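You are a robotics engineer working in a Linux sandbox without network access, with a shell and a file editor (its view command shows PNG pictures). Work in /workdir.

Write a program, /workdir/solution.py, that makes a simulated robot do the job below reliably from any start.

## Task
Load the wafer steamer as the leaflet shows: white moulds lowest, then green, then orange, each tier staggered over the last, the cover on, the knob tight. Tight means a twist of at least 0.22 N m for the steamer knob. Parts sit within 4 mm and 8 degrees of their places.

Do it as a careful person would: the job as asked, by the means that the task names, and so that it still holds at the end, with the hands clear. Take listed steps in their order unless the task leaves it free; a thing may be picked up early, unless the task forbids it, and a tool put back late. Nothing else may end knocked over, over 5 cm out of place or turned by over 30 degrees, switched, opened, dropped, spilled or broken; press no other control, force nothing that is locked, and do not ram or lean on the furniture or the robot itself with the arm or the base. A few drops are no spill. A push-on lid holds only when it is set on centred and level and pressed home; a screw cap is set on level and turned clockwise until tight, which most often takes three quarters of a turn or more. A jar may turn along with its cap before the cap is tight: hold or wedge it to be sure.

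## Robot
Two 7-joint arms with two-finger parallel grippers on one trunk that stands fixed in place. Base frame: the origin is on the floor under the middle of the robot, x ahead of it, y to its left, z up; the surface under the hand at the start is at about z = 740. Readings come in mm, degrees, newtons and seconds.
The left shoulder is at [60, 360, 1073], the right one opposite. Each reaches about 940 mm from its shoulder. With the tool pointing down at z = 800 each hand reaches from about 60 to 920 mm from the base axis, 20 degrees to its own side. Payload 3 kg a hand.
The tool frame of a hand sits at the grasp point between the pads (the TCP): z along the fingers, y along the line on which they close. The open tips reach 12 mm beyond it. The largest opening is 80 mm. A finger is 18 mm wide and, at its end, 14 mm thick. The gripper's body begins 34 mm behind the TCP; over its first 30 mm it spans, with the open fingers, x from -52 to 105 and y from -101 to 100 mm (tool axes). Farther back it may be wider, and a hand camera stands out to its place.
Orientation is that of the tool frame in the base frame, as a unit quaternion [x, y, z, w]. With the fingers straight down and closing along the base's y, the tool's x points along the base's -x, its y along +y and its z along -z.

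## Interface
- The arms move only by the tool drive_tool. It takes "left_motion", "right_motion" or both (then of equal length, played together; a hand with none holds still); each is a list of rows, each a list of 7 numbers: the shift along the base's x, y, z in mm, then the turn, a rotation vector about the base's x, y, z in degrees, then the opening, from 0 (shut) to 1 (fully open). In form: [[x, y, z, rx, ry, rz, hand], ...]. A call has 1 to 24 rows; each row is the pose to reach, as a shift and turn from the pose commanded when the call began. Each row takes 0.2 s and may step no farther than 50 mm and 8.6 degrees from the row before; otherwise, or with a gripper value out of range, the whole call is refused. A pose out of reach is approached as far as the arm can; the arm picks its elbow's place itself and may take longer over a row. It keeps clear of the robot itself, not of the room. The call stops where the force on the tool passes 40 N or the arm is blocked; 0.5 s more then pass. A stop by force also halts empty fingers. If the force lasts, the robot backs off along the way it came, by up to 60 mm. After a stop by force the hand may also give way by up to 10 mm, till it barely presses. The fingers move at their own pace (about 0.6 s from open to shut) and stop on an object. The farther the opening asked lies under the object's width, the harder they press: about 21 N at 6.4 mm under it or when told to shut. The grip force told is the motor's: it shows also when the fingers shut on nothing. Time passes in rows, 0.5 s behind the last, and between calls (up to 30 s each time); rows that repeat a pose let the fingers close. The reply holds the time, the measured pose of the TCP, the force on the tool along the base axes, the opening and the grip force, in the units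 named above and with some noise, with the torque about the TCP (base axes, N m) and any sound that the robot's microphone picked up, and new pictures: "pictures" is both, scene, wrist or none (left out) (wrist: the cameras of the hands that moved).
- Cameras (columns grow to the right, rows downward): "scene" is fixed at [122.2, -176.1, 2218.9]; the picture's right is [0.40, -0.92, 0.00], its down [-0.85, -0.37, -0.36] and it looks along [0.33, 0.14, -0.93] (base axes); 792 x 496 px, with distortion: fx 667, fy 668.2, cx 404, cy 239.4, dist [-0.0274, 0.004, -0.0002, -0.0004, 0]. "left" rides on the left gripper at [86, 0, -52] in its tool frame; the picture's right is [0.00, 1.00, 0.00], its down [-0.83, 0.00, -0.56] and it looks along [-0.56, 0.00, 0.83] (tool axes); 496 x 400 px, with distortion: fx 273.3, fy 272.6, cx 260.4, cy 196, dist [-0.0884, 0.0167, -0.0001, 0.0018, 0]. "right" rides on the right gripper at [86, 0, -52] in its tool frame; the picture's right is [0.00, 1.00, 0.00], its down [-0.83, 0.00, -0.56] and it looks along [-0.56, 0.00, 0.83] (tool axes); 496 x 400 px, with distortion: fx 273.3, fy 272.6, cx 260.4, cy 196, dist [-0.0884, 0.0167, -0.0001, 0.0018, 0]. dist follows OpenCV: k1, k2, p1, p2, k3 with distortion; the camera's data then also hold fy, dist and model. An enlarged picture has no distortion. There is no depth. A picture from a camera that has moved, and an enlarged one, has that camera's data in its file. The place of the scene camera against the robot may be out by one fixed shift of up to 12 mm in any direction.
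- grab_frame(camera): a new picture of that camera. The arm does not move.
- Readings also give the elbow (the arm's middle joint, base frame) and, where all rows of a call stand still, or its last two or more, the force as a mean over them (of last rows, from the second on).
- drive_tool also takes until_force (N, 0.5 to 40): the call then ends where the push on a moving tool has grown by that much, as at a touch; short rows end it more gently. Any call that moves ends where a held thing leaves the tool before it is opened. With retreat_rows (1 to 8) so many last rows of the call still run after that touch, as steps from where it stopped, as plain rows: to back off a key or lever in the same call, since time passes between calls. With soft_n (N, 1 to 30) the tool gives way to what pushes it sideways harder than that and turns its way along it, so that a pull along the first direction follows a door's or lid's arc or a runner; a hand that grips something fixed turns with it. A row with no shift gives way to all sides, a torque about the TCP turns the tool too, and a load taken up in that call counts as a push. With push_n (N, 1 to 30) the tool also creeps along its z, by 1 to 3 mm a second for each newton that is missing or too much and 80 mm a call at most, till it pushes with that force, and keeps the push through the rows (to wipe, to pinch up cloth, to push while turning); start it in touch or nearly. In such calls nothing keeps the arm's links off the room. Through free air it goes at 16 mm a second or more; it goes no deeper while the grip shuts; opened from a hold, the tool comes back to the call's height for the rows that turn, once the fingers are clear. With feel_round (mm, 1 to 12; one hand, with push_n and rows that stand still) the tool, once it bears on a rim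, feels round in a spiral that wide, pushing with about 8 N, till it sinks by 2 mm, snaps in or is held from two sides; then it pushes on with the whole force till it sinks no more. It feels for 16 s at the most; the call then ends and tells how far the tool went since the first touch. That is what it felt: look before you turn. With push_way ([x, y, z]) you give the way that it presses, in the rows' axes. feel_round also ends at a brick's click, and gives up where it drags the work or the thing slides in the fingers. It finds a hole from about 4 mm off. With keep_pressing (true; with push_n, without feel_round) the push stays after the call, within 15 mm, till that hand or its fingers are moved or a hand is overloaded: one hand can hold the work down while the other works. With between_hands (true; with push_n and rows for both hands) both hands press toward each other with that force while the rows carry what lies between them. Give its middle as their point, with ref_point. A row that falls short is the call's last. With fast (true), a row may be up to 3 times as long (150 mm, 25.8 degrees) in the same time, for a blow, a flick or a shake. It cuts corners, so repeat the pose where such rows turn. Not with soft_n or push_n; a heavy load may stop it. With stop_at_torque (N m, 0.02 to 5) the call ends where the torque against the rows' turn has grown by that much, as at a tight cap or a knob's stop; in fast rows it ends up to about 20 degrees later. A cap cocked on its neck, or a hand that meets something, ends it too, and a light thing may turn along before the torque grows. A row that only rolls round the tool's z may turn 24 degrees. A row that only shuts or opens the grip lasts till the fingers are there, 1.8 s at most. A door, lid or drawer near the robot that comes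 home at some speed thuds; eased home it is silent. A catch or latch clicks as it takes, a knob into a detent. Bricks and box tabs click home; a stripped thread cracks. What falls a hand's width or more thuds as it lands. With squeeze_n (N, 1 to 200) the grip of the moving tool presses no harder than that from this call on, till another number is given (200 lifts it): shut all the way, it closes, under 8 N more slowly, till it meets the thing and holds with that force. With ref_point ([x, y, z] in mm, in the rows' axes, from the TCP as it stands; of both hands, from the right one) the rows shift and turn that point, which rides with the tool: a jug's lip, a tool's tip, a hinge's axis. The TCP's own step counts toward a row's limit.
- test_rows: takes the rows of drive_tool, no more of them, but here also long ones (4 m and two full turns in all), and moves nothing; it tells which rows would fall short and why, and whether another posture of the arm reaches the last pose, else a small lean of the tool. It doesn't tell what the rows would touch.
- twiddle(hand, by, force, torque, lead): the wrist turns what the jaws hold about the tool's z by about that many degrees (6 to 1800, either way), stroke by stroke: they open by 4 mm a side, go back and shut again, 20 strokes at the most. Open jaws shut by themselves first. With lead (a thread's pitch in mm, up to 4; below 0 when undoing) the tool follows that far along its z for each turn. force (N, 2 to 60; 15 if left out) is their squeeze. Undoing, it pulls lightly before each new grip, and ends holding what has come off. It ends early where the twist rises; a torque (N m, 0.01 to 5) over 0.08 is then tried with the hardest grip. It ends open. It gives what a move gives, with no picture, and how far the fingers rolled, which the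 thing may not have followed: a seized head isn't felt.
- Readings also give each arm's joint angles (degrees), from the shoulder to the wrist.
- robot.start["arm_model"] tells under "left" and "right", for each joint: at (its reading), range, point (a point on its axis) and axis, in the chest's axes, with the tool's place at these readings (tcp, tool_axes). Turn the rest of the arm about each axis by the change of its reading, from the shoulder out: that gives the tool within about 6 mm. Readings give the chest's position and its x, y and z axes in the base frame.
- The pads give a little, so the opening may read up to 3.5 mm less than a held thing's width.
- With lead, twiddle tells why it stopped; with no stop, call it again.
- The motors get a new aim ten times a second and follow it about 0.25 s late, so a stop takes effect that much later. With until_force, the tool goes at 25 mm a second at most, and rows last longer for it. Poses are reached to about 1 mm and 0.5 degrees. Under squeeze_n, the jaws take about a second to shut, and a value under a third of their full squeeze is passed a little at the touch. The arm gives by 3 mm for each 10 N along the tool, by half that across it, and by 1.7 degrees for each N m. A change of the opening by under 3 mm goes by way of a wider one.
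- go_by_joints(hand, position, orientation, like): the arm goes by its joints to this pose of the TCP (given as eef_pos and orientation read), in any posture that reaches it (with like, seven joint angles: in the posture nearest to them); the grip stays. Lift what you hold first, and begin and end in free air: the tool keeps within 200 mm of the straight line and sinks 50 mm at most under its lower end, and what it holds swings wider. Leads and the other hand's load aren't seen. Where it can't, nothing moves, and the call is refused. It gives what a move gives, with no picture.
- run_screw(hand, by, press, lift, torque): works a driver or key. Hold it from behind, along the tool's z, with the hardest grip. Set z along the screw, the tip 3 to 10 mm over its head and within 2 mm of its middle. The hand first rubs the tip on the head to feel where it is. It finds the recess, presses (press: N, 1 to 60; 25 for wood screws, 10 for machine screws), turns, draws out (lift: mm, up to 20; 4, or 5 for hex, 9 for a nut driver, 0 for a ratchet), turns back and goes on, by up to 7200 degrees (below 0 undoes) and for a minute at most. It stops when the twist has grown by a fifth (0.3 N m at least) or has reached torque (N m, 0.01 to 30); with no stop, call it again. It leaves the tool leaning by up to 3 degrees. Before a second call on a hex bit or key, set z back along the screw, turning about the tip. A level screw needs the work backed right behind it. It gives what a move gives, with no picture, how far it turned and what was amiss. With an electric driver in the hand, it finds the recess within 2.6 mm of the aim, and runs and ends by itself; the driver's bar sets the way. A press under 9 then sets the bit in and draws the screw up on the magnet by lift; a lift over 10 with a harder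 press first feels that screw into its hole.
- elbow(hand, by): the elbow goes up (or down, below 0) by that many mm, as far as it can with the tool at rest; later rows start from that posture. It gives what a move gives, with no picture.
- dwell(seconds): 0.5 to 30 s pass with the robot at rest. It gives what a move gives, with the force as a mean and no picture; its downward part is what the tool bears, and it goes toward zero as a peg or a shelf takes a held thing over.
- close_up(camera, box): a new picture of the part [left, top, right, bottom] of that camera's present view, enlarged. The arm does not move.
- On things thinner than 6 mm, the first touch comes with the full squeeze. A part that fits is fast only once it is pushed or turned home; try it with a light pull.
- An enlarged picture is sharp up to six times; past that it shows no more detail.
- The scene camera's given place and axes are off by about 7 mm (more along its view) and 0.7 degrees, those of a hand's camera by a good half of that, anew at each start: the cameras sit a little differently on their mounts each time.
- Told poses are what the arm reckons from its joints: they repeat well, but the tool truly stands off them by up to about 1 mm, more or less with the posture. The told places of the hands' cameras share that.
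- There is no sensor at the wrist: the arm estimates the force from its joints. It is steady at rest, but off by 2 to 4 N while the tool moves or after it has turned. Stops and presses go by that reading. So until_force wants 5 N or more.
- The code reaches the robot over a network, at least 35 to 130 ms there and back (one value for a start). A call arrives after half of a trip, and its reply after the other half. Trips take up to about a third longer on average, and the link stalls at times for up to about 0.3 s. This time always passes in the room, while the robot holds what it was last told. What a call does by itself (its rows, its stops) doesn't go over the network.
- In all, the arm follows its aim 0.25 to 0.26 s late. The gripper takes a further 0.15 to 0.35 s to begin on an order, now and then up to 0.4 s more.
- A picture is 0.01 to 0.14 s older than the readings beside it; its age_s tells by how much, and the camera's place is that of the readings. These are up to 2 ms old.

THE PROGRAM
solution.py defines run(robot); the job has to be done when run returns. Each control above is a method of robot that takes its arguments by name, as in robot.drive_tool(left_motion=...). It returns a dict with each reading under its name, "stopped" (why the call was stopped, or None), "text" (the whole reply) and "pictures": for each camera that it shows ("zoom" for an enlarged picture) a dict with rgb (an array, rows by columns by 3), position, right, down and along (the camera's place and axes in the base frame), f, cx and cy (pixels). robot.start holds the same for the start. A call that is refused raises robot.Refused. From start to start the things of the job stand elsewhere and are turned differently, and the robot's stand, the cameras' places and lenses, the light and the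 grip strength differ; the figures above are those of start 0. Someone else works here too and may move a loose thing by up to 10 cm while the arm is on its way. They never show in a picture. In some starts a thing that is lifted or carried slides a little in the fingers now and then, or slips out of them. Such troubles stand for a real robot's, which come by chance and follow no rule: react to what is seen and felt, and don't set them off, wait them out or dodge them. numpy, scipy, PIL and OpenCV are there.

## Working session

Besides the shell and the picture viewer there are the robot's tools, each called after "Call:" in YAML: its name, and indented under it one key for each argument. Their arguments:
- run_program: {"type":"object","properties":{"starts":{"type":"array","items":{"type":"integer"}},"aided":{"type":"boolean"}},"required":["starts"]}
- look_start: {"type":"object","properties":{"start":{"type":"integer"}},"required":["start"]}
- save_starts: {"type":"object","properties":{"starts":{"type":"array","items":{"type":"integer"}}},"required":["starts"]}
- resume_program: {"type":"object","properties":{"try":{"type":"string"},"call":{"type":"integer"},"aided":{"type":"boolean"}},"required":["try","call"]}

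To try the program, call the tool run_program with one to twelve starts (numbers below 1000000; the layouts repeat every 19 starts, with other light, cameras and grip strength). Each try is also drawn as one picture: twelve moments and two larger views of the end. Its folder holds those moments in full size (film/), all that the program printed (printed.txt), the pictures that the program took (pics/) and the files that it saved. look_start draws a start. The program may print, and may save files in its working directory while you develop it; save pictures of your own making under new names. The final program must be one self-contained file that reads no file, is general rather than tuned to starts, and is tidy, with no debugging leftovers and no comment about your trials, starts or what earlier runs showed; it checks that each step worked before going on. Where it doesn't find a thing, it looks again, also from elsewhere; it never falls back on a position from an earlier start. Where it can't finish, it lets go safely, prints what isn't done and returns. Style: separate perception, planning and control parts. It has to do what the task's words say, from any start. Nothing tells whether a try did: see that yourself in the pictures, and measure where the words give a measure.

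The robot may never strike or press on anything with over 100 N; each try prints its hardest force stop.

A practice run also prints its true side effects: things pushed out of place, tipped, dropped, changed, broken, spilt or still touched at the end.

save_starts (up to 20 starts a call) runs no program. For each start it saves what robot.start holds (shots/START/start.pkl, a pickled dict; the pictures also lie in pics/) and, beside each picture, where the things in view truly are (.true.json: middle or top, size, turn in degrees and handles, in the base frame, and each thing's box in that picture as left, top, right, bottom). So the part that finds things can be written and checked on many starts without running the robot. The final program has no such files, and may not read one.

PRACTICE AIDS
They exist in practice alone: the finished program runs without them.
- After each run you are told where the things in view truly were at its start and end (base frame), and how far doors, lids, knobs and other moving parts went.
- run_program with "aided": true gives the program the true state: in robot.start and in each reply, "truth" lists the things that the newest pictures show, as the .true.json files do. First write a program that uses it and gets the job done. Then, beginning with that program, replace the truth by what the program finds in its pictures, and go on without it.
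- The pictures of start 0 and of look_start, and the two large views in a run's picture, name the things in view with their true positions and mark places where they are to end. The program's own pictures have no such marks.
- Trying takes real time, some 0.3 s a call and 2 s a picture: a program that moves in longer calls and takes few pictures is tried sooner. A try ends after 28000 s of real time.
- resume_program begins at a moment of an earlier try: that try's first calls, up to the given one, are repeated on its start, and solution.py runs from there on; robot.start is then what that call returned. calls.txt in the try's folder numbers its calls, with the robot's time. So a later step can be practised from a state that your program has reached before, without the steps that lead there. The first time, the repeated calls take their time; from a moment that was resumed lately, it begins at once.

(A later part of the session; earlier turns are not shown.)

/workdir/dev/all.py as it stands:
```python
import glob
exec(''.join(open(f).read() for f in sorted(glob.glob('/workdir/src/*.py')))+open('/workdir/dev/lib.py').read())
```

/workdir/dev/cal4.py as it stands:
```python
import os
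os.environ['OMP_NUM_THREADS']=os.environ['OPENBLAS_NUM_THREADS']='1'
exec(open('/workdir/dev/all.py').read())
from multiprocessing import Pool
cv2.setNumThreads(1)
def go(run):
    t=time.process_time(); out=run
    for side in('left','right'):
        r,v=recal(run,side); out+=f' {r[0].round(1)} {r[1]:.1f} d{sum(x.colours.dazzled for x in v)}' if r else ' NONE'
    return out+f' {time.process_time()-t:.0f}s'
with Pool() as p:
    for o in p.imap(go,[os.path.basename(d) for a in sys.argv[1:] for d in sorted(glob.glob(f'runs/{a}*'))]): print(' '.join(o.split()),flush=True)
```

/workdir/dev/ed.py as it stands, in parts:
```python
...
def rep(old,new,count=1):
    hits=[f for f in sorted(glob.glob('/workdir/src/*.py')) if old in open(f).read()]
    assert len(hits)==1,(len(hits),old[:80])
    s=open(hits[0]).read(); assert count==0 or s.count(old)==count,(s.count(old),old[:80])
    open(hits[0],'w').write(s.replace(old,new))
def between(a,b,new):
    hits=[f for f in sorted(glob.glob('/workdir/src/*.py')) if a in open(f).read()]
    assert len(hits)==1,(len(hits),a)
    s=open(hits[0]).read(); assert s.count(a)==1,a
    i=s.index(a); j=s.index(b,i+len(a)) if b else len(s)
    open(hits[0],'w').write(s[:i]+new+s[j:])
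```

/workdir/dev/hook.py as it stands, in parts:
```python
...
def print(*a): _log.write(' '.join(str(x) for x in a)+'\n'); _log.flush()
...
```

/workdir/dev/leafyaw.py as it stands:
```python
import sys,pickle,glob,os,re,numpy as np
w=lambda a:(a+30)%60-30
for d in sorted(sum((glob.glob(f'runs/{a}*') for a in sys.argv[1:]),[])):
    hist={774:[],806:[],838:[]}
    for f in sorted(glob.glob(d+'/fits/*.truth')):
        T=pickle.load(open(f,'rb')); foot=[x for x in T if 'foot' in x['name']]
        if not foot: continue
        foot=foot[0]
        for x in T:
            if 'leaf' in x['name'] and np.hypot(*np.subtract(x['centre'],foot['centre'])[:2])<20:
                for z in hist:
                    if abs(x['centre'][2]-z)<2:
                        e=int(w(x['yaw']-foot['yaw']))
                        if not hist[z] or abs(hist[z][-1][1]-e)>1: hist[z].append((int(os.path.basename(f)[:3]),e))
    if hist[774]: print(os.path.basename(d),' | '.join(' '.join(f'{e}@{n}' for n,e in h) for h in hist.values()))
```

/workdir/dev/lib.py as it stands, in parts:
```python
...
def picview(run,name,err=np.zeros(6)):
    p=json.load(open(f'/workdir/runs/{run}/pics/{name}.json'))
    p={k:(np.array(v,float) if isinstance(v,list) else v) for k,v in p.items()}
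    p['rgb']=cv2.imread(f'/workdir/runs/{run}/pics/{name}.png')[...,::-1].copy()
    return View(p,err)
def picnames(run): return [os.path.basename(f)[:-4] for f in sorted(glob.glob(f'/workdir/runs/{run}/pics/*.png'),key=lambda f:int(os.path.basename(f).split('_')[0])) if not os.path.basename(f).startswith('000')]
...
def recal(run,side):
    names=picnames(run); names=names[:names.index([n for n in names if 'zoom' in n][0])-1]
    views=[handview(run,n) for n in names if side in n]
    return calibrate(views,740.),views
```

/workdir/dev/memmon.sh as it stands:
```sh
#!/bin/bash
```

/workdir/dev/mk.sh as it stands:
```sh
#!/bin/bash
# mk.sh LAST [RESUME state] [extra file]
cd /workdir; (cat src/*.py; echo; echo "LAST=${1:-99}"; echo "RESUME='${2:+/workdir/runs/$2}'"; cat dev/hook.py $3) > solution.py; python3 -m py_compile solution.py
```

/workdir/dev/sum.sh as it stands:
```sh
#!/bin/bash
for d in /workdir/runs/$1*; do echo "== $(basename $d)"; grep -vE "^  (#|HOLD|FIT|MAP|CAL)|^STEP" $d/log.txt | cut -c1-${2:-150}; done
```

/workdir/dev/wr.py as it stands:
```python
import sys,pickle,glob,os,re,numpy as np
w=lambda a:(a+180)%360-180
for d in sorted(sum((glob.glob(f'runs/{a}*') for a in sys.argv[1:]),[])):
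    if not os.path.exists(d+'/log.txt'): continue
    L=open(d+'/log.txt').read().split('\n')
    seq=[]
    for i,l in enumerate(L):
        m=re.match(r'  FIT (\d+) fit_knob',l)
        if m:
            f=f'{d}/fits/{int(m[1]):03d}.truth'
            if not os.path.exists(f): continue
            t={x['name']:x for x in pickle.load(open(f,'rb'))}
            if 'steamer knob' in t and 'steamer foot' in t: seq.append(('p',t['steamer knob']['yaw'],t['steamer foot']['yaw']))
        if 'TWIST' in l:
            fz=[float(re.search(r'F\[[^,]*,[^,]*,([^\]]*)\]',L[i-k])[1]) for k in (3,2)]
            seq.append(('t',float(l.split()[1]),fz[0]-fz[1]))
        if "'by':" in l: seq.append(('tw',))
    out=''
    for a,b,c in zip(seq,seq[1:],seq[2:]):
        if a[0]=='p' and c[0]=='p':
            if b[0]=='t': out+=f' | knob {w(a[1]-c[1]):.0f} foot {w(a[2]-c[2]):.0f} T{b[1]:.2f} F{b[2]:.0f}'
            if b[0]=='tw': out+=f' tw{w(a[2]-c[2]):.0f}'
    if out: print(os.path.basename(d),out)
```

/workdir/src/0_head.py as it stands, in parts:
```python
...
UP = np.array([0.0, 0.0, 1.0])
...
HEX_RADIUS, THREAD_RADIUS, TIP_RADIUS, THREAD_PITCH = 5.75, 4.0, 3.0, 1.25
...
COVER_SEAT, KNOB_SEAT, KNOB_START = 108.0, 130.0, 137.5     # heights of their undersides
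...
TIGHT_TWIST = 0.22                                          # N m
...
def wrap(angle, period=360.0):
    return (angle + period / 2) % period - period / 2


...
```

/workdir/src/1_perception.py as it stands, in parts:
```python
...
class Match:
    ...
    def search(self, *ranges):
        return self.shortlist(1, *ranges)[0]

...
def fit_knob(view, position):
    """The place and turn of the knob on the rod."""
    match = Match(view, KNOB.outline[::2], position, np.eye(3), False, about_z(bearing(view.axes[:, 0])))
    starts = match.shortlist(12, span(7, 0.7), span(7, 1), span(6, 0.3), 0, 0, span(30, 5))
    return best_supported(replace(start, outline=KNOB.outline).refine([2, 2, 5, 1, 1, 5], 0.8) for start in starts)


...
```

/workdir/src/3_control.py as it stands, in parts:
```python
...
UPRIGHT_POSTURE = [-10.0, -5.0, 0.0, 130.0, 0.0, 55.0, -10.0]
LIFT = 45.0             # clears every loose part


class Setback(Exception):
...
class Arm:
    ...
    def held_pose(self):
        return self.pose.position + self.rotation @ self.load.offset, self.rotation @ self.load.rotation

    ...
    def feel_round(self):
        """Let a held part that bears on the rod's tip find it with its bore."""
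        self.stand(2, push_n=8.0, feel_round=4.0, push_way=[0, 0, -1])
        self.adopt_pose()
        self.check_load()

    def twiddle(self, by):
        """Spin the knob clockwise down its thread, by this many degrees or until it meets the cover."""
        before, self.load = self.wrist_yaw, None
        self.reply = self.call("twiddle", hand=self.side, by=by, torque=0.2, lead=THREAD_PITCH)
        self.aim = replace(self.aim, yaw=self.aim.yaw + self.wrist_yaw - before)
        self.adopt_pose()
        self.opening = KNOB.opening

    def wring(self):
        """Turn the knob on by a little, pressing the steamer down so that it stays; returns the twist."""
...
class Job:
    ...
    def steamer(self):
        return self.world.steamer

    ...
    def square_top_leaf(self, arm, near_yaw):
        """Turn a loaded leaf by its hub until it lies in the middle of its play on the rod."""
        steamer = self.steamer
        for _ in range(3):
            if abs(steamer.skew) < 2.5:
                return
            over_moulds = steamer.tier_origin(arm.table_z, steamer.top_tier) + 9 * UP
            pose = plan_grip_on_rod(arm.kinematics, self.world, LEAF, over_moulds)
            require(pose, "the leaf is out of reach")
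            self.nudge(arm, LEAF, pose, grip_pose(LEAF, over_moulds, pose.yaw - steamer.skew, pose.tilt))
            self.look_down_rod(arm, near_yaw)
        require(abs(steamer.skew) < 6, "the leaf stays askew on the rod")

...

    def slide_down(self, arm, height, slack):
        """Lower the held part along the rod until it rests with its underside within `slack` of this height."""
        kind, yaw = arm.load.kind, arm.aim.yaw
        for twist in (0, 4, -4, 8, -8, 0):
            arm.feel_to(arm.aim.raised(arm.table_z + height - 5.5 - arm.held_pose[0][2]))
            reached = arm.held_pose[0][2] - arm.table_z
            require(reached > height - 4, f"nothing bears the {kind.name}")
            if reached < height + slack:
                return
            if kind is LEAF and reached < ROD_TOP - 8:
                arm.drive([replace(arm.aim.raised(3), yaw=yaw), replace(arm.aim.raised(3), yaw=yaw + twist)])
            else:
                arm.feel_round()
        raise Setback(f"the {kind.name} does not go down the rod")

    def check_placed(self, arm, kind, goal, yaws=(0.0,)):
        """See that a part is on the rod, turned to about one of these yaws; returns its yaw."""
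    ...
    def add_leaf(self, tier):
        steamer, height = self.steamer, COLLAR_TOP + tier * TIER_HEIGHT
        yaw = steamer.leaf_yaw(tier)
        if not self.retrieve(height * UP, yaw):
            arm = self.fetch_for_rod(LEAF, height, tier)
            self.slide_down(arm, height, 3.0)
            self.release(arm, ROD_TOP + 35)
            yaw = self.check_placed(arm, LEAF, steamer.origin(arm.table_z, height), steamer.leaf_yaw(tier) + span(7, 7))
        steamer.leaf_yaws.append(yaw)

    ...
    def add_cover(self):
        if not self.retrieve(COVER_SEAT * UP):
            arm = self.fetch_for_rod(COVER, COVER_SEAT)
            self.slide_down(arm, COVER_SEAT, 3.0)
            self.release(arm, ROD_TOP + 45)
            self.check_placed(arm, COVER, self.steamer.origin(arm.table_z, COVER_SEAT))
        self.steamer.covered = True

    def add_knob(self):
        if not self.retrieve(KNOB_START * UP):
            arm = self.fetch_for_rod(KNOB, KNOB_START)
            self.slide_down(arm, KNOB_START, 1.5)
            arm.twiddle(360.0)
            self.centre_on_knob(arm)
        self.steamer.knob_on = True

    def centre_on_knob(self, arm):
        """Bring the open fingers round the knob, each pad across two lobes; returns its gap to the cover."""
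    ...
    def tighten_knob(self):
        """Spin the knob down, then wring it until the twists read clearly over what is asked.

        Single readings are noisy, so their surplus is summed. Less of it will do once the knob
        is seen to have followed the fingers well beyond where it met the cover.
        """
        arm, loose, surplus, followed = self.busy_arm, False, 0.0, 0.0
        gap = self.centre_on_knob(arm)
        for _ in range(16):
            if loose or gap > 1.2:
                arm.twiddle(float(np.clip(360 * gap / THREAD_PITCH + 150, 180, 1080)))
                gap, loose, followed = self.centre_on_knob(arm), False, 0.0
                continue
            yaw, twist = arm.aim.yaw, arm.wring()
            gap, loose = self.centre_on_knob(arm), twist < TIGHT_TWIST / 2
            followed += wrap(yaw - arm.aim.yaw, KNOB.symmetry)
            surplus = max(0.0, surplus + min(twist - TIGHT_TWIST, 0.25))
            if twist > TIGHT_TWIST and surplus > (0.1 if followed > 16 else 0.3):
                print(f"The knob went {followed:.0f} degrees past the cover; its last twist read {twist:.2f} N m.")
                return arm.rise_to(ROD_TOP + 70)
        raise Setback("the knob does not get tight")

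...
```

```bash
cd /workdir && python3 dev/cal4.py 040 && cat > dev/t8.py <<'E'
exec(open('/workdir/dev/all.py').read())
run='040_start505'; (err,z),_=recal(run,'right')
for n in [n for n in picnames(run) if 'zoom' in n][-3:]:
    m=fit_knob(picview(run,n,err),np.array([587,-49,z+133.7])); print(n,m.position,m.support,'gap',m.position[2]-z-130)
E
python3 dev/t8.py
for d in runs/02[356]_* runs/03[346]_*; do python3 - $d <<'E'
import sys,re
L=open(sys.argv[1]+'/log.txt').read()
k=re.findall(r'fit_knob \[ *\S+ +\S+ +([\d.]+)',L); s=re.findall(r"'hand': '(\w+)', 'by'",L)
if k and s and 'TWIST' in L:
    z=float(re.search(rf'CAL {s[-1]} .*\] (\S+)',L)[1]); print(sys.argv[1][5:],f'table {z} first {float(k[0])-z-130:.1f} last {float(k[-1])-z-130:.1f}',end='; ')
E
done
```

```text
040_start500 [-0.6 1.1 1.2 0.3 -0.4 0.3] 738.5 d0 [-0.7 2.5 3.1 -0.5 0.1 0.2] 740.6 d0 50s
040_start501 [-0.3 -0. 1.1 -0.1 -0.3 0.2] 739.2 d0 [ 1. -1.7 -4.3 -0.4 0. -0.2] 740.4 d0 54s
040_start502 [-4.2 -1.4 4.6 -0.2 0.2 0.4] 738.0 d0 [ 1.9 -1.1 -6.2 -0.1 0.4 -0.1] 740.4 d0 53s
040_start503 [ 0.4 -3.7 0.4 0. -0. -0.2] 739.3 d0 [-1.3 -0.4 -1.3 -0.5 0.1 0.4] 740.7 d0 47s
040_start504 [ 1.4 -1.3 -6. 0. 0.1 -0.1] 739.2 d0 [ 1.1 2.8 0.4 0.2 -0. -0. ] 739.4 d0 54s
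040_start505 [-0.7 0.8 8.4 -0.2 -0.1 0.5] 738.2 d0 [-1.1 -3.4 -0.3 -0.4 0. 0.5] 739.4 d0 49s
040_start506 [ 0.9 -0.7 2.2 -0.5 -0.1 -0.1] 739.2 d0 [ 2.1 3. 4.6 0.2 0.3 -0.3] 740.6 d0 52s
040_start507 [ 1.7 -3.9 -6. -0.1 -0.1 0. ] 738.7 d0 [-0.9 1.4 2.6 -0.4 -0.4 0.6] 740.5 d0 56s
040_start508 [0.1 1.6 5.6 0.3 0.4 0.2] 739.5 d0 [ 0.8 -0.3 -9.8 -0.4 0.5 -0. ] 739.8 d0 57s
040_start509 [ 0.8 3.1 -1.4 -0.1 -0.1 0.3] 738.0 d0 [ 2.9 -0.6 -2.5 -0.1 0.3 -0.1] 741.0 d0 57s
992_zoom [586.9  -50.46 870.82] 0.9861111111111112 gap 1.457620149352806
997_zoom [586.85 -50.51 870.62] 0.9722222222222222 gap 1.2529921891788263
1001_zoom [586.72 -50.28 870.7 ] 0.9722222222222222 gap 1.334083298325595
023_start2 table 739.18 first 6.5 last 0.0; 023_start8 table 740.48 first 6.3 last 0.1; 025_start19 table 740.45 first 6.4 last 0.1; 025_start20 table 740.48 first 6.7 last 0.4; 025_start21 table 738.69 first 6.6 last 0.2; 025_start25 table 740.36 first 6.6 last 0.1; 025_start26 table 739.76 first 6.3 last 0.3; 025_start6 table 739.99 first 6.5 last -0.1; 026_start22 table 739.0 first 6.2 last -0.0; 026_start23 table 741.31 first 6.6 last 0.1; 026_start24 table 739.85 first 6.8 last 0.2; 026_start27 table 740.55 first 6.2 last 0.3; 026_start38 table 740.0 first 6.3 last -0.1; 026_start39 table 740.42 first 6.4 last 0.0; 033_start14 table 738.89 first 6.1 last -0.4; 033_start216 table 739.59 first 7.3 last 0.9; 033_start41 table 738.34 first 6.3 last -0.1; 033_start65 table 740.3 first 6.0 last -0.0; 034_start105 table 740.03 first 6.3 last -0.0; 034_start236 table 739.84 first 6.3 last -0.0; 034_start3 table 738.94 first 6.3 last -0.1; 034_start31 table 738.78 first 6.3 last -0.3; 034_start47 table 738.32 first 6.2 last -0.5; 034_start68 table 738.64 first 6.6 last 0.3; 036_start401 table 740.47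 first 6.5 last 0.0; 036_start402 table 738.83 first 6.4 last 0.1; 036_start404 table 739.68 first 7.2 last 0.3; 036_start405 table 740.66 first 6.1 last -0.2; 036_start406 table 740.45 first 6.6 last 0.4; 036_start408 table 738.98 first 6.5 last -0.1; 036_start412 table 740.44 first 6.7 last 0.4; 036_start413 table 738.86 first 7.2 last 1.0; 036_start414 table 739.66 first 6.8 last 0.5; 036_start415 table 738.66 first 6.3 last 0.0; 036_start417 table 740.36 first 6.6 last 0.1; 
```

```bash
cd /workdir && cat > dev/reach.py <<'E'
import sys,re,glob,os,numpy as np
R={}
for d in sorted(sum((glob.glob(f'runs/{a}*') for a in sys.argv[1:]),[])):
    if not os.path.exists(d+'/log.txt'): continue
    T=open(d+'/log.txt').read(); z={s[0]:float(v) for s,v in re.findall(r'CAL (\w+) .*\] (\S+)',T)}
    if not z: continue
    L=T.split('\n'); step=None; hold=None
    for i,l in enumerate(L):
        if l.startswith('STEP'): step=' '.join(l.split()[2:4])
        if l.startswith('  HOLD'): hold=float(re.search(r'(\S+) *\]',l)[1])
        m=re.match(r'  #\d+ \S+ (\w) \[[^,]*,[^,]*,([^\]]*)\].* w([\d.]+)/([\d.]+)',l)
        h={'leaf 1':18,'leaf 2':50,'leaf 3':82,'cover after':108,'knob after':137.5}.get(step)
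        if m and h and 'until_force' in l and float(m[4])>5:
            r=float(m[2])+hold-z[m[1]]
            if r>10: R.setdefault(step[:5],[]).append(round(r-h,1))
        if 'feel_round' in l: print(d[5:],step,l[l.index('['):l.index(' Tz')],l[l.index('}')+1:][:230])
for k,v in R.items(): v=sorted(v); print(k,len(v),v[:6],np.median(v),v[-22:])
E
python3 dev/reach.py 023 025 026 03
```

```text
033_start68 leaf 2 [633.4,-48.2,902.7] F[-1.2,-0.6,7.1]  ['the left tool went since the first touch: [0.9, 0.9, -0.1]']
033_start68 leaf 2 [639.6,-43.1,822.8] F[-1.4,-0.1,-0.2]  ['the left tool went since the first touch: [6.1, 4.4, -80.0]']
036_start412 cover after [732.6,59.4,873.3] F[0.0,2.2,6.5]  ['the right tool went since the first touch: [-0.6, 0.2, -0.2]']
leaf  132 [-0.3, -0.3, -0.2, -0.2, -0.2, -0.2] 0.6 [1.5, 1.8, 2.0, 4.3, 4.3, 4.3, 4.4, 4.4, 4.5, 4.6, 4.7, 4.7, 4.9, 59.7, 60.1, 60.1, 60.1, 82.8, 87.1, 87.5, 95.0, 95.1]
cover 36 [0.7, 0.7, 0.8, 0.8, 0.8, 0.8] 1.1 [1.1, 1.1, 1.1, 1.1, 1.1, 1.2, 1.2, 1.2, 1.2, 1.3, 1.4, 1.4, 1.4, 1.4, 1.4, 1.5, 1.6, 1.6, 1.6, 1.7, 1.8, 25.7]
knob  35 [-0.1, -0.1, 0.0, -0.0, 0.0, 0.0] 0.4 [0.3, 0.3, 0.3, 0.4, 0.4, 0.4, 0.4, 0.4, 0.5, 0.5, 0.6, 0.6, 0.7, 0.8, 0.8, 0.8, 0.8, 0.9, 0.9, 1.0, 1.1, 1.1]
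```

```bash
cd /workdir && sed -i 's/            if r>10: R/            if 3<r-h<6 and not R.get("x"): R["x"]=[0]; print(d,step); print("\\n".join(x[:150] for x in L[i-2:i+6]))\n            if 3<r-h<6: print(d[5:],step,round(r-h,1),end="; ")\n            if r>10: R/' dev/reach.py && python3 dev/reach.py 023 025 026 03 | grep -v "went since\|^leaf\|^cover\|^knob"; python3 dev/reach.py 023 025 026 03 | grep -o "[0-9]*_start[0-9]* leaf . [0-9.]*;" | tr '\n' ' '
```

```text
runs/033_start68 leaf 2
  #153 330.7 l [633.6,-47.9,902.7] F[-0.8,-0.3,1.4] Tz0.05 w25.2/32.8 q[36,39,10,92,-60,62,-60] {'until_force': 8.0} ["stopped in row 3 (left hand): t
  #154 346.3 l [639.6,-43.1,822.8] F[-1.4,-0.1,-0.2] Tz-0.03 w25.2/33.0 q[37,48,8,88,-64,59,-55] {'push_n': 8.0, 'feel_round': 4.0, 'push_way': [0, 0,
  #155 347.8 l [639.7,-43.2,812.6] F[1.0,-0.1,-0.3] Tz0.08 w25.2/33.1 q[37,49,8,88,-64,58,-54] {'until_force': 8.0} ["stopped in row 5 (left hand): th
  #156 348.8 l [639.6,-43.0,815.1] F[1.9,0.7,-1.8] Tz-0.06 w25.2/32.9 q[37,48,8,91,-67,55,-55]  
  #157 349.9 l [639.6,-43.0,812.3] F[-0.8,-0.9,0.2] Tz0.08 w25.2/33.0 q[37,48,7,90,-67,55,-55] {'until_force': 8.0} ["stopped in row 3 (left hand): th
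  #158 350.9 l [639.4,-42.7,815.4] F[-1.5,0.9,-0.9] Tz-0.02 w25.2/33.4 q[38,51,8,83,-59,64,-52]  
  #159 352.1 l [639.4,-42.7,812.4] F[1.4,1.6,-0.3] Tz0.13 w25.2/33.3 q[38,51,8,83,-59,64,-52] {'until_force': 8.0} ["stopped in row 3 (left hand): the
  #160 353.1 l [639.4,-43.6,815.1] F[1.1,0.2,-1.3] Tz-0.11 w25.2/33.2 q[36,46,7,93,-69,51,-56]  
x 1 [0] 0.0 [0]
033_start68 leaf 2 4.9; 033_start68 leaf 2 4.6; 033_start68 leaf 2 4.7; 033_start68 leaf 2 4.7; 033_start68 leaf 2 4.4; 033_start68 leaf 2 4.3; 033_start68 leaf 2 4.3; 033_start68 leaf 2 4.5; 033_start68 leaf 2 4.4; 033_start68 leaf 2 4.3; 
```

```bash
cd /workdir && python3 - <<'E'
exec(open('dev/ed.py').read())
rep("    def slide_down(self, arm, height, slack):","    def slide_down(self, arm, height, slack=5.0):")
rep("self.slide_down(arm, height, 3.0)","self.slide_down(arm, height)")
rep("self.slide_down(arm, COVER_SEAT, 3.0)","self.slide_down(arm, COVER_SEAT)")
rep("self.slide_down(arm, KNOB_START, 1.5)","self.slide_down(arm, KNOB_START, slack=2.1)")
rep('''                arm.feel_round()
        raise''','''                arm.feel_round()
                self.steamer.centre = arm.held_pose[0]      # the rod may have been drawn along
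                slack = max(slack, HEIGHT_DOUBT)
        raise''')
rep('''LIFT = 45.0             # clears every loose part
''','''LIFT = 45.0             # clears every loose part
HEIGHT_DOUBT = 3.5      # the most by which a seen or felt height may be off
''')
rep("steamer.top_tier) + 9 * UP","steamer.top_tier) + 10 * UP")
between("        arm, loose, surplus, followed = self.busy_arm","            followed += wrap(",'''        arm, surplus, followed = self.busy_arm, 0.0, 0.0
        gap = self.centre_on_knob(arm)
        loose = gap > THREAD_PITCH
        for _ in range(16):
            if loose or gap > HEIGHT_DOUBT:
                arm.twiddle(float(np.clip(360 * gap / THREAD_PITCH + 150, 180, 1080)))
                before, gap = gap, self.centre_on_knob(arm)
                loose, followed = THREAD_PITCH < gap < before - 0.6, 0.0        # still high and still sinking
                continue
            yaw, twist = arm.aim.yaw, arm.wring()
            gap, loose = self.centre_on_knob(arm), twist < TIGHT_TWIST / 2
''')
E
awk 'length>120' src/*.py; sed -n '/def tighten_knob/,/def steps/p' src/3_control.py; dev/mk.sh 99; (nohup dev/memmon.sh > /tmp/memmon.log 2>&1 &) ; sleep 2; cat /tmp/memmon.log
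```

```text
    def tighten_knob(self):
        """Spin the knob down, then wring it until the twists read clearly over what is asked.

        Single readings are noisy, so their surplus is summed. Less of it will do once the knob
        is seen to have followed the fingers well beyond where it met the cover.
        """
        arm, surplus, followed = self.busy_arm, 0.0, 0.0
        gap = self.centre_on_knob(arm)
        loose = gap > THREAD_PITCH
        for _ in range(16):
            if loose or gap > HEIGHT_DOUBT:
                arm.twiddle(float(np.clip(360 * gap / THREAD_PITCH + 150, 180, 1080)))
                before, gap = gap, self.centre_on_knob(arm)
                loose, followed = THREAD_PITCH < gap < before - 0.6, 0.0        # still high and still sinking
                continue
            yaw, twist = arm.aim.yaw, arm.wring()
            gap, loose = self.centre_on_knob(arm), twist < TIGHT_TWIST / 2
            followed += wrap(yaw - arm.aim.yaw, KNOB.symmetry)
            surplus = max(0.0, surplus + min(twist - TIGHT_TWIST, 0.25))
            if twist > TIGHT_TWIST and surplus > (0.1 if followed > 16 else 0.3):
                print(f"The knob went {followed:.0f} degrees past the cover; its last twist read {twist:.2f} N m.")
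                return arm.rise_to(ROD_TOP + 70)
        raise Setback("the knob does not get tight")

    def steps(self):
11:52:43 326 3657 14476 oom_kill 1
```

Call:
run_program:
  starts: [505,403,510,511,512,513,514,515,516,518]
  aided: true

```text
start 505: the program ran to its end; ended at 875 s after 362 calls; force stops 0; side effects: none; picture: runs/041_start505/film.png
truly, at the start (base frame, mm): steamer foot middle [638.0, -44.0, 810.0], turned -87.0 degrees; steamer leaf middle [471.0, 70.0, 756.0], turned 178.0 degrees; white sago mould middle [508.0, -76.0, 749.0], turned 71.0 degrees; white sago mould middle [620.0, -585.0, 749.0], turned -8.0 degrees; white sago mould middle [433.0, -403.0, 749.0], turned -109.0 degrees; steamer leaf middle [681.0, 185.0, 756.0], turned -42.0 degrees; green sago mould middle [454.0, -298.0, 749.0], turned -96.0 degrees; green sago mould middle [481.0, -188.0, 749.0], turned -72.0 degrees; green sago mould middle [640.0, -421.0, 749.0], turned 21.0 degrees; steamer leaf middle [612.0, 420.0, 756.0], turned 65.0 degrees; orange sago mould middle [538.0, -270.0, 749.0], turned -79.0 degrees; orange sago mould middle [517.0, -383.0, 749.0], turned 162.0 degrees; orange sago mould middle [453.0, -552.0, 749.0], turned 114.0 degrees; drip cover middle [686.0, -238.0, 751.0], turned 8.0 degrees; steamer knob middle [415.0, -58.0, 750.0], turned -35.0 degrees
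truly, at the end (base frame, mm): steamer foot middle [638.0, -44.0, 810.0], turned -100.0 degrees; steamer leaf middle [634.0, -32.0, 774.0], turned -161.0 degrees; white sago mould middle [688.0, -53.0, 770.0], turned 57.0 degrees; white sago mould middle [622.0, 4.0, 770.0], turned 49.0 degrees; white sago mould middle [606.0, -83.0, 770.0], turned -172.0 degrees; steamer leaf middle [626.0, -42.0, 806.0], turned -100.0 degrees; green sago mould middle [589.0, -37.0, 802.0], turned -109.0 degrees; green sago mould middle [671.0, -7.0, 802.0], turned -66.0 degrees; green sago mould middle [656.0, -91.0, 802.0], turned 5.0 degrees; steamer leaf middle [651.0, -47.0, 838.0], turned 80.0 degrees; orange sago mould middle [622.0, 2.0, 834.0], turned -133.0 degrees; drip cover middle [639.0, -44.0, 859.0], turned -5.0 degrees; steamer knob middle [638.0, -44.0, 880.0], turned -81.0 degrees

start 403: the program ran to its end; ended at 884 s after 358 calls; force stops 0; side effects: none; picture: runs/041_start403/film.png
truly, at the start (base frame, mm): steamer foot middle [666.0, 103.0, 810.0], turned -94.0 degrees; steamer leaf middle [538.0, 318.0, 756.0], turned 1.0 degrees; white sago mould middle [538.0, 38.0, 749.0], turned 63.0 degrees; white sago mould middle [567.0, -196.0, 749.0], turned -104.0 degrees; white sago mould middle [476.0, -213.0, 749.0], turned 73.0 degrees; steamer leaf middle [742.0, 317.0, 756.0], turned -56.0 degrees; green sago mould middle [494.0, -95.0, 749.0], turned -96.0 degrees; green sago mould middle [572.0, -62.0, 749.0], turned -167.0 degrees; green sago mould middle [766.0, -307.0, 749.0], turned -164.0 degrees; steamer leaf middle [562.0, 541.0, 756.0], turned 117.0 degrees; orange sago mould middle [545.0, -380.0, 749.0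], turned -142.0 degrees; orange sago mould middle [655.0, -279.0, 749.0], turned 30.0 degrees; orange sago mould middle [662.0, -373.0, 749.0], turned -62.0 degrees; drip cover middle [735.0, -77.0, 751.0], turned -87.0 degrees; steamer knob middle [498.0, 175.0, 750.0], turned 11.0 degrees
truly, at the end (base frame, mm): steamer foot middle [670.0, 102.0, 810.0], turned -97.0 degrees; steamer leaf middle [675.0, 90.0, 806.0], turned 23.0 degrees; white sago mould middle [721.0, 96.0, 770.0], turned 59.0 degrees; white sago mould middle [639.0, 62.0, 770.0], turned -48.0 degrees; white sago mould middle [651.0, 149.0, 770.0], turned 126.0 degrees; steamer leaf middle [663.0, 92.0, 774.0], turned -37.0 degrees; green sago mould middle [620.0, 108.0, 802.0], turned -99.0 degrees; green sago mould middle [700.0, 142.0, 802.0], turned -170.0 degrees; green sago mould middle [690.0, 56.0, 802.0], turned -167.0 degrees; steamer leaf middle [682.0, 101.0, 838.0], turned 82.0 degrees; orange sago mould middle [651.0, 149.0, 834.0], turned 6.0 degrees; drip cover middle [670.0, 102.0, 859.0], turned -91.0 degrees; steamer knob middle [670.0, 102.0, 880.0], turned -26.0 degrees

start 510: the program ran to its end; ended at 828 s after 351 calls; force stops 0; side effects: none; picture: runs/041_start510/film.png
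truly, at the start (base frame, mm): steamer foot middle [563.0, 119.0, 810.0], turned -93.0 degrees; steamer leaf middle [452.0, 336.0, 756.0], turned -94.0 degrees; white sago mould middle [367.0, -1.0, 749.0], turned -23.0 degrees; white sago mould middle [380.0, -82.0, 749.0], turned -167.0 degrees; white sago mould middle [358.0, 148.0, 749.0], turned 100.0 degrees; steamer leaf middle [652.0, 346.0, 756.0], turned 79.0 degrees; green sago mould middle [449.0, 151.0, 749.0], turned -3.0 degrees; green sago mould middle [473.0, -61.0, 749.0], turned -64.0 degrees; green sago mould middle [660.0, -210.0, 749.0], turned 77.0 degrees; steamer leaf middle [608.0, 616.0, 756.0], turned -171.0 degrees; orange sago mould middle [484.0, -210.0, 749.0], turned 55.0 degrees; orange sago mould middle [647.0, -314.0, 749.0], turned -141.0 degrees; drip cover middle [624.0, -75.0, 751.0], turned -90.0 degrees; steamer knob middle [703.0, 72.0, 750.0], turned -90.0 degrees
truly, at the end (base frame, mm): steamer foot middle [564.0, 118.0, 810.0], turned -96.0 degrees; steamer leaf middle [551.0, 120.0, 806.0], turned -97.0 degrees; white sago mould middle [534.0, 77.0, 770.0], turned -26.0 degrees; white sago mould middle [544.0, 164.0, 770.0], turned 126.0 degrees; steamer leaf middle [576.0, 117.0, 774.0], turned 84.0 degrees; green sago mould middle [514.0, 125.0, 802.0], turned 4.0 degrees; steamer leaf middle [559.0, 129.0, 838.0], turned -156.0 degrees; drip cover middle [563.0, 118.0, 859.0], turned -95.0 degrees; steamer knob middle [564.0, 118.0, 880.0], turned -128.0 degrees

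start 511: the program ran to its end; ended at 977 s after 403 calls; force stops 0; side effects: none; picture: runs/041_start511/film.png
truly, at the start (base frame, mm): steamer foot middle [710.0, 46.0, 810.0], turned 157.0 degrees; steamer leaf middle [484.0, 285.0, 756.0], turned -76.0 degrees; white sago mould middle [435.0, 27.0, 749.0], turned 19.0 degrees; white sago mould middle [471.0, -216.0, 749.0], turned -109.0 degrees; white sago mould middle [540.0, 85.0, 749.0], turned 138.0 degrees; steamer leaf middle [704.0, 270.0, 756.0], turned -25.0 degrees; green sago mould middle [431.0, -69.0, 749.0], turned 158.0 degrees; green sago mould middle [553.0, -28.0, 749.0], turned 140.0 degrees; green sago mould middle [538.0, -305.0, 749.0], turned 74.0 degrees; steamer leaf middle [608.0, 521.0, 756.0], turned -24.0 degrees; orange sago mould middle [639.0, -324.0, 749.0], turned -53.0 degrees; orange sago mould middle [559.0, -439.0, 749.0], turned 166.0 degrees; orange sago mould middle [432.0, -351.0, 749.0], turned -5.0 degrees; drip cover middle [714.0, -157.0, 751.0], turned 4.0 degrees; steamer knob middle [425.0, 147.0, 750.0], turned 55.0 degrees
truly, at the end (base frame, mm): steamer foot middle [713.0, 48.0, 810.0], turned 144.0 degrees; steamer leaf middle [701.0, 50.0, 806.0], turned -96.0 degrees; white sago mould middle [685.0, 7.0, 770.0], turned -64.0 degrees; white sago mould middle [764.0, 44.0, 770.0], turned -101.0 degrees; white sago mould middle [692.0, 94.0, 770.0], turned 156.0 degrees; steamer leaf middle [706.0, 38.0, 774.0], turned -35.0 degrees; green sago mould middle [663.0, 54.0, 802.0], turned 93.0 degrees; green sago mould middle [743.0, 89.0, 802.0], turned 134.0 degrees; green sago mould middle [734.0, 4.0, 802.0],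 turned 49.0 degrees; steamer leaf middle [726.0, 47.0, 838.0], turned 84.0 degrees; orange sago mould middle [692.0, 93.0, 834.0], turned -32.0 degrees; drip cover middle [713.0, 48.0, 859.0], turned -2.0 degrees; steamer knob middle [713.0, 48.0, 880.0], turned 11.0 degrees

start 512: the program ran to its end; ended at 841 s after 351 calls; force stops 0; side effects: none; picture: runs/041_start512/film.png
truly, at the start (base frame, mm): steamer foot middle [632.0, 25.0, 810.0], turned -87.0 degrees; steamer leaf middle [538.0, 248.0, 756.0], turned -80.0 degrees; white sago mould middle [776.0, 96.0, 749.0], turned 45.0 degrees; white sago mould middle [601.0, -216.0, 749.0], turned 100.0 degrees; white sago mould middle [501.0, -272.0, 749.0], turned -79.0 degrees; steamer leaf middle [734.0, 264.0, 756.0], turned -36.0 degrees; green sago mould middle [476.0, -62.0, 749.0], turned 6.0 degrees; green sago mould middle [604.0, -127.0, 749.0], turned -85.0 degrees; green sago mould middle [692.0, -372.0, 749.0], turned -110.0 degrees; steamer leaf middle [629.0, 475.0, 756.0], turned 169.0 degrees; orange sago mould middle [638.0, -468.0, 749.0], turned 27.0 degrees; orange sago mould middle [502.0, -424.0, 749.0], turned -118.0 degrees; orange sago mould middle [577.0, -340.0, 749.0], turned -83.0 degrees; drip cover middle [755.0, -178.0, 751.0], turned -86.0 degrees; steamer knob middle [490.0, 35.0, 750.0], turned -32.0 degrees; leaflet middle [967.0, 148.0, 873.0], turned -93.0 degrees
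truly, at the end (base frame, mm): steamer foot middle [635.0, 25.0, 810.0], turned -91.0 degrees; steamer leaf middle [622.0, 25.0, 806.0], turned -89.0 degrees; white sago mould middle [685.0, 25.0, 770.0], turned 21.0 degrees; white sago mould middle [610.0, 69.0, 770.0], turned 147.0 degrees; white sago mould middle [608.0, -19.0, 770.0], turned -53.0 degrees; steamer leaf middle [628.0, 14.0, 774.0], turned -31.0 degrees; green sago mould middle [584.0, 24.0, 802.0], turned -37.0 degrees; green sago mould middle [660.0, 69.0, 802.0], turned -77.0 degrees; green sago mould middle [661.0, -19.0, 802.0], turned -114.0 degrees; steamer leaf middle [629.0, 36.0, 838.0], turned -151.0 degrees; orange sago mould middle [684.0, 24.0, 834.0], turned -121.0 degrees; orange sago mould middle [609.0, -17.0, 834.0], turned -157.0 degrees; drip cover middle [634.0, 25.0, 859.0], turned -88.0 degrees; steamer knob middle [635.0, 25.0, 880.0], turned -69.0 degrees

start 513: the program ran to its end; ended at 836 s after 339 calls; force stops 0; side effects: none; picture: runs/041_start513/film.png
truly, at the start (base frame, mm): steamer foot middle [686.0, -14.0, 810.0], turned 162.0 degrees; steamer leaf middle [513.0, 178.0, 756.0], turned 170.0 degrees; white sago mould middle [540.0, -9.0, 749.0], turned 2.0 degrees; white sago mould middle [706.0, -394.0, 749.0], turned 3.0 degrees; white sago mould middle [474.0, -316.0, 749.0], turned -93.0 degrees; steamer leaf middle [724.0, 195.0, 756.0], turned -46.0 degrees; green sago mould middle [495.0, -103.0, 749.0], turned -178.0 degrees; green sago mould middle [589.0, -181.0, 749.0], turned -89.0 degrees; green sago mould middle [665.0, -494.0, 749.0], turned -113.0 degrees; steamer leaf middle [680.0, 469.0, 756.0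], turned 17.0 degrees; orange sago mould middle [561.0, -287.0, 749.0], turned 53.0 degrees; orange sago mould middle [507.0, -412.0, 749.0], turned -97.0 degrees; orange sago mould middle [563.0, -552.0, 749.0], turned 130.0 degrees; drip cover middle [727.0, -209.0, 751.0], turned -92.0 degrees; steamer knob middle [463.0, -30.0, 750.0], turned 90.0 degrees; leaflet middle [972.0, 57.0, 873.0], turned -99.0 degrees
truly, at the end (base frame, mm): steamer foot middle [687.0, -15.0, 810.0], turned 158.0 degrees; steamer leaf middle [683.0, -27.0, 774.0], turned -22.0 degrees; white sago mould middle [737.0, -9.0, 770.0], turned -22.0 degrees; white sago mould middle [657.0, 25.0, 770.0], turned 29.0 degrees; white sago mould middle [669.0, -62.0, 770.0], turned -166.0 degrees; steamer leaf middle [675.0, -17.0, 806.0], turned -82.0 degrees; green sago mould middle [638.0, -22.0, 802.0], turned -132.0 degrees; green sago mould middle [707.0, 31.0, 802.0], turned -83.0 degrees; green sago mould middle [718.0, -55.0, 802.0], turned -117.0 degrees; steamer leaf middle [683.0, -26.0, 838.0], turned -23.0 degrees; drip cover middle [688.0, -14.0, 859.0], turned -91.0 degrees; steamer knob middle [687.0, -15.0, 880.0], turned 53.0 degrees

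start 514: the program ran to its end; ended at 924 s after 402 calls; force stops 0; side effects: none; picture: runs/041_start514/film.png
truly, at the start (base frame, mm): steamer foot middle [586.0, -61.0, 810.0], turned -100.0 degrees; steamer leaf middle [487.0, 144.0, 756.0], turned -80.0 degrees; white sago mould middle [442.0, -2.0, 749.0], turned 127.0 degrees; white sago mould middle [747.0, -454.0, 749.0], turned 69.0 degrees; white sago mould middle [438.0, -279.0, 749.0], turned -128.0 degrees; steamer leaf middle [681.0, 160.0, 756.0], turned -46.0 degrees; green sago mould middle [428.0, -191.0, 749.0], turned -81.0 degrees; green sago mould middle [539.0, -190.0, 749.0], turned -73.0 degrees; green sago mould middle [616.0, -572.0, 749.0], turned 77.0 degrees; steamer leaf middle [527.0, 416.0, 756.0], turned 155.0 degrees; orange sago mould middle [639.0, -430.0, 749.0], turned -146.0 degrees; orange sago mould middle [536.0, -541.0, 749.0], turned 163.0 degrees; orange sago mould middle [443.0, -419.0, 749.0], turned -131.0 degrees; drip cover middle [693.0, -254.0, 751.0], turned -92.0 degrees; steamer knob middle [729.0, -94.0, 750.0], turned -130.0 degrees
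truly, at the end (base frame, mm): steamer foot middle [585.0, -58.0, 810.0], turned -102.0 degrees; steamer leaf middle [577.0, -68.0, 774.0], turned -42.0 degrees; white sago mould middle [569.0, -10.0, 770.0], turned 145.0 degrees; white sago mould middle [634.0, -68.0, 770.0], turned 70.0 degrees; white sago mould middle [552.0, -96.0, 770.0], turned -90.0 degrees; steamer leaf middle [573.0, -56.0, 806.0], turned -102.0 degrees; green sago mould middle [536.0, -48.0, 802.0], turned -84.0 degrees; green sago mould middle [619.0, -21.0, 802.0], turned -85.0 degrees; green sago mould middle [601.0, -106.0, 802.0], turned 75.0 degrees; steamer leaf middle [582.0, -47.0, 838.0], turned -162.0 degrees; orange sago mould middle [570.0, -10.0, 834.0], turned -158.0 degrees; orange sago mould middle [634.0, -69.0, 834.0], turned -133.0 degrees; drip cover middle [585.0, -58.0, 859.0], turned -87.0 degrees; steamer knob middle [585.0, -58.0, 880.0], turned -98.0 degrees

start 515: the program ran to its end; ended at 834 s after 347 calls; force stops 0; side effects: none; picture: runs/041_start515/film.png
truly, at the start (base frame, mm): steamer foot middle [605.0, 150.0, 810.0], turned -90.0 degrees; steamer leaf middle [484.0, 329.0, 756.0], turned -82.0 degrees; white sago mould middle [448.0, 106.0, 749.0], turned -115.0 degrees; white sago mould middle [679.0, -192.0, 749.0], turned 78.0 degrees; white sago mould middle [474.0, -148.0, 749.0], turned -93.0 degrees; steamer leaf middle [671.0, 346.0, 756.0], turned -45.0 degrees; green sago mould middle [499.0, -245.0, 749.0], turned 98.0 degrees; green sago mould middle [731.0, 114.0, 749.0], turned 57.0 degrees; green sago mould middle [396.0, -249.0, 749.0], turned -134.0 degrees; steamer leaf middle [606.0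, 611.0, 756.0], turned -28.0 degrees; orange sago mould middle [493.0, 6.0, 749.0], turned 16.0 degrees; orange sago mould middle [746.0, -277.0, 749.0], turned -63.0 degrees; orange sago mould middle [529.0, -330.0, 749.0], turned 90.0 degrees; drip cover middle [666.0, -45.0, 751.0], turned -87.0 degrees; steamer knob middle [461.0, 200.0, 750.0], turned -129.0 degrees; leaflet middle [914.0, 147.0, 873.0], turned -98.0 degrees
truly, at the end (base frame, mm): steamer foot middle [602.0, 151.0, 810.0], turned -93.0 degrees; steamer leaf middle [590.0, 152.0, 806.0], turned -93.0 degrees; white sago mould middle [578.0, 196.0, 770.0], turned -78.0 degrees; white sago mould middle [574.0, 109.0, 770.0], turned -165.0 degrees; white sago mould middle [652.0, 148.0, 770.0], turned -96.0 degrees; green sago mould middle [625.0, 107.0, 802.0], turned 95.0 degrees; green sago mould middle [629.0, 193.0, 802.0], turned 59.0 degrees; green sago mould middle [551.0, 154.0, 802.0], turned -137.0 degrees; steamer leaf middle [596.0, 141.0, 838.0], turned -33.0 degrees; orange sago mould middle [575.0, 110.0, 834.0], turned -87.0 degrees; drip cover middle [602.0, 151.0, 859.0], turned -91.0 degrees; steamer knob middle [602.0, 151.0, 880.0], turned -168.0 degrees

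start 516: the program ran to its end; ended at 938 s after 380 calls; force stops 0; side effects: none; picture: runs/041_start516/film.png
truly, at the start (base frame, mm): steamer foot middle [805.0, 136.0, 810.0], turned 13.0 degrees; steamer leaf middle [598.0, 310.0, 756.0], turned -85.0 degrees; white sago mould middle [521.0, 23.0, 749.0], turned -172.0 degrees; white sago mould middle [545.0, -376.0, 749.0], turned -179.0 degrees; white sago mould middle [671.0, -256.0, 749.0], turned 17.0 degrees; steamer leaf middle [796.0, 369.0, 756.0], turned 86.0 degrees; green sago mould middle [548.0, -90.0, 749.0], turned 64.0 degrees; green sago mould middle [613.0, 0.0, 749.0], turned -5.0 degrees; green sago mould middle [824.0, -281.0, 749.0], turned 144.0 degrees; steamer leaf middle [812.0, 632.0, 756.0], turned -62.0 degrees; orange sago mould middle [608.0, -175.0, 749.0], turned 8.0 degrees; orange sago mould middle [574.0, -253.0, 749.0], turned -79.0 degrees; orange sago mould middle [630.0, -82.0, 749.0], turned 179.0 degrees; drip cover middle [778.0, -56.0, 751.0], turned -90.0 degrees; steamer knob middle [683.0, 147.0, 750.0], turned 120.0 degrees
truly, at the end (base frame, mm): steamer foot middle [763.0, 148.0, 810.0], turned 6.0 degrees; steamer leaf middle [751.0, 153.0, 806.0], turned -113.0 degrees; white sago mould middle [809.0, 128.0, 770.0], turned -178.0 degrees; white sago mould middle [723.0, 119.0, 770.0], turned -44.0 degrees; steamer leaf middle [774.0, 143.0, 774.0], turned 66.0 degrees; green sago mould middle [803.0, 178.0, 802.0], turned 99.0 degrees; green sago mould middle [716.0, 167.0, 802.0], turned 30.0 degrees; steamer leaf middle [753.0, 140.0, 838.0], turned -54.0 degrees; drip cover middle [762.0, 148.0, 859.0], turned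 -129.0 degrees; steamer knob middle [763.0, 148.0, 880.0], turned 83.0 degrees

start 518: the program ran to its end; ended at 882 s after 354 calls; force stops 0; side effects: none; picture: runs/041_start518/film.png
truly, at the start (base frame, mm): steamer foot middle [553.0, 90.0, 810.0], turned -2.0 degrees; steamer leaf middle [445.0, 322.0, 756.0], turned -92.0 degrees; white sago mould middle [372.0, -50.0, 749.0], turned -89.0 degrees; white sago mould middle [692.0, -252.0, 749.0], turned -151.0 degrees; white sago mould middle [391.0, -162.0, 749.0], turned -37.0 degrees; steamer leaf middle [657.0, 292.0, 756.0], turned -49.0 degrees; green sago mould middle [480.0, -180.0, 749.0], turned -148.0 degrees; green sago mould middle [508.0, -55.0, 749.0], turned 4.0 degrees; green sago mould middle [605.0, -253.0, 749.0], turned -87.0 degrees; steamer leaf middle [602.0, 530.0, 756.0], turned -39.0 degrees; orange sago mould middle [471.0, -299.0, 749.0], turned -139.0 degrees; orange sago mould middle [379.0, -363.0, 749.0], turned -99.0 degrees; orange sago mould middle [593.0, -390.0, 749.0], turned -41.0 degrees; drip cover middle [662.0, -92.0, 751.0], turned -85.0 degrees; steamer knob middle [444.0, 137.0, 750.0], turned -176.0 degrees; leaflet middle [885.0, 128.0, 873.0], turned -90.0 degrees
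truly, at the end (base frame, mm): steamer foot middle [556.0, 92.0, 810.0], turned -7.0 degrees; steamer leaf middle [546.0, 99.0, 774.0], turned -127.0 degrees; white sago mould middle [550.0, 41.0, 770.0], turned -93.0 degrees; white sago mould middle [603.0, 111.0, 770.0], turned -42.0 degrees; steamer leaf middle [545.0, 87.0, 806.0], turned -67.0 degrees; green sago mould middle [562.0, 141.0, 802.0], turned -142.0 degrees; green sago mould middle [511.0, 72.0, 802.0], turned -1.0 degrees; green sago mould middle [597.0, 61.0, 802.0], turned -91.0 degrees; steamer leaf middle [555.0, 79.0, 838.0], turned -7.0 degrees; orange sago mould middle [516.0, 122.0, 834.0], turned 97.0 degrees; orange sago mould middle [551.0, 41.0, 834.0], turned -13.0 degrees; drip cover middle [556.0, 91.0, 859.0], turned -89.0 degrees; steamer knob middle [556.0, 92.0, 880.0], turned 159.0 degrees
```

```bash
cd /workdir; sort -k3 -n /tmp/memmon.log | head -1; sort -k4 -n /tmp/memmon.log | tail -1; tail -1 /tmp/memmon.log; dev/sum.sh 041 130 | grep -v "TWIST\|^END"; python3 dev/leafyaw.py 041; python3 dev/wr.py 041; python3 dev/reach.py 041 | cut -c1-250; cat src/*.py > solution.py; cp solution.py solution_v041.py
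```

```text
12:00:59 2142 1842 241272 oom_kill 1
12:16:23 1898 2086 270032 oom_kill 1
12:35:55 399 3585 14492 oom_kill 1
== 041_start403
leaf 3: the leaf left the fingers
  PERCHED 68 leaf 35s [] explained 0
The knob went 19 degrees past the cover; its last twist read 0.24 N m.
== 041_start505
The knob went 33 degrees past the cover; its last twist read 0.38 N m.
== 041_start510
The knob went 21 degrees past the cover; its last twist read 0.43 N m.
== 041_start511
leaf 2: the leaf is not seen in its place
  PERCHED 49 leaf 34s [(None, [711.0, 46.0, 791.0], [-0.0, 0.0]), (None, [711.0, 46.0, 791.0], [-0.0, 0.0]), (None, [711.0, 46.0, 
  FALLEN 51 1s [710.59  45.8  791.2 ] -> [711.02  45.92 790.69] lean 0.3 sup 0.91 vis 1.00
leaf 3: the leaf left the fingers
  PERCHED 79 leaf 0s [] explained 0
The knob went 22 degrees past the cover; its last twist read 0.35 N m.
== 041_start512
cover: the fingers missed the cover
The knob went 22 degrees past the cover; its last twist read 0.25 N m.
== 041_start513
The knob went 21 degrees past the cover; its last twist read 0.41 N m.
== 041_start514
cover: the cover left the fingers
  PERCHED 90 cover 8s [(None, [579.0, -64.0, 798.0], [44.0, -10.0]), (None, [602.0, -43.0, 748.0], [0.0, -20.0]), (None, [585.0, -
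  FALLEN 92 1s [579.38 -63.88 798.49] -> [580.42 -63.53 803.45] lean 47.9 sup 0.22 vis 0.94
  FALLEN 94 1s [602.14 -42.58 748.09] -> [599.76 -41.35 752.38] lean 29.3 sup 0.19 vis 1.00
  FALLEN 96 1s [584.8  -64.68 806.39] -> [586.05 -64.53 810.5 ] lean 46.7 sup 0.20 vis 0.97
  FALLEN 98 1s [591.57 -31.56 751.09] -> [591.92 -30.56 753.19] lean 17.6 sup 0.14 vis 1.00
  FALLEN 100 1s [581.03 -50.4  781.08] -> [581.15 -49.88 780.69] lean 41.4 sup 0.18 vis 0.98
The knob went 22 degrees past the cover; its last twist read 0.73 N m.
== 041_start515
The knob went 22 degrees past the cover; its last twist read 0.45 N m.
== 041_start516
The knob went 22 degrees past the cover; its last twist read 0.40 N m.
== 041_start518
The knob went 22 degrees past the cover; its last twist read 0.49 N m.
041_start403 0@26 | 0@47 | 0@74
041_start505 -1@26 | 0@47 3@57 0@66 | 0@71
041_start510 0@28 | 0@49 | 0@70
041_start511 1@26 | -9@47 0@59 | 0@85
041_start512 0@26 | 0@47 2@62 | 0@68
041_start513 0@26 | 0@47 | 0@68 -2@99
041_start514 0@28 | 0@49 | 0@70
041_start515 0@28 | 0@49 | 0@70
041_start516 0@30 | 0@53 | 0@74
041_start518 0@28 | -1@49 | 0@70
041_start403  tw0 tw0 | knob 11 foot 0 T0.40 F7 | knob 7 foot 3 T0.24 F6
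041_start505  tw0 tw1 | knob 11 foot 0 T0.20 F7 | knob 11 foot 4 T0.30 F7 | knob 11 foot 8 T0.38 F7
041_start510  tw0 tw0 | knob 11 foot 0 T0.48 F9 | knob 9 foot 3 T0.43 F8
041_start511  tw0 tw0 | knob 11 foot 0 T0.33 F7 | knob 10 foot 5 T0.35 F6
041_start512  tw0 tw0 | knob 12 foot 0 T0.37 F10 | knob 11 foot 4 T0.25 F5
041_start513  tw0 tw0 | knob 11 foot 0 T0.36 F6 | knob 10 foot 4 T0.41 F6
041_start514  tw0 tw0 | knob 11 foot 0 T0.15 F8 | knob 11 foot 2 T0.73 F8
041_start515  tw0 tw0 | knob 11 foot 0 T0.36 F8 | knob 11 foot 3 T0.45 F7
041_start516  tw0 tw0 | knob 11 foot 0 T0.31 F8 | knob 11 foot 6 T0.40 F7
041_start518  tw0 tw1 | knob 11 foot 0 T0.26 F7 | knob 11 foot 4 T0.49 F7
leaf  32 [-0.5, -0.3, -0.1, -0.1, 0.0, -0.0] 0.7 [0.3, 0.5, 0.6, 0.6, 0.7, 0.7, 0.7, 0.8, 0.8, 0.8, 0.8, 0.8, 0.9, 0.9, 0.9, 1.0, 1.0, 1.0, 1.2, 1.8, 2.8, 9.8]
cover 10 [0.8, 0.9, 1.0, 1.1, 1.4, 1.4] 1.4 [0.8, 0.9, 1.0, 1.1, 1.4, 1.4, 1.6, 1.6, 1.9, 1.9]
knob  10 [-0.2, 0.0, 0.1, 0.1, 0.1, 0.3] 0.2 [-0.2, 0.0, 0.1, 0.1, 0.1, 0.3, 0.4, 0.5, 0.6, 1.3]
```

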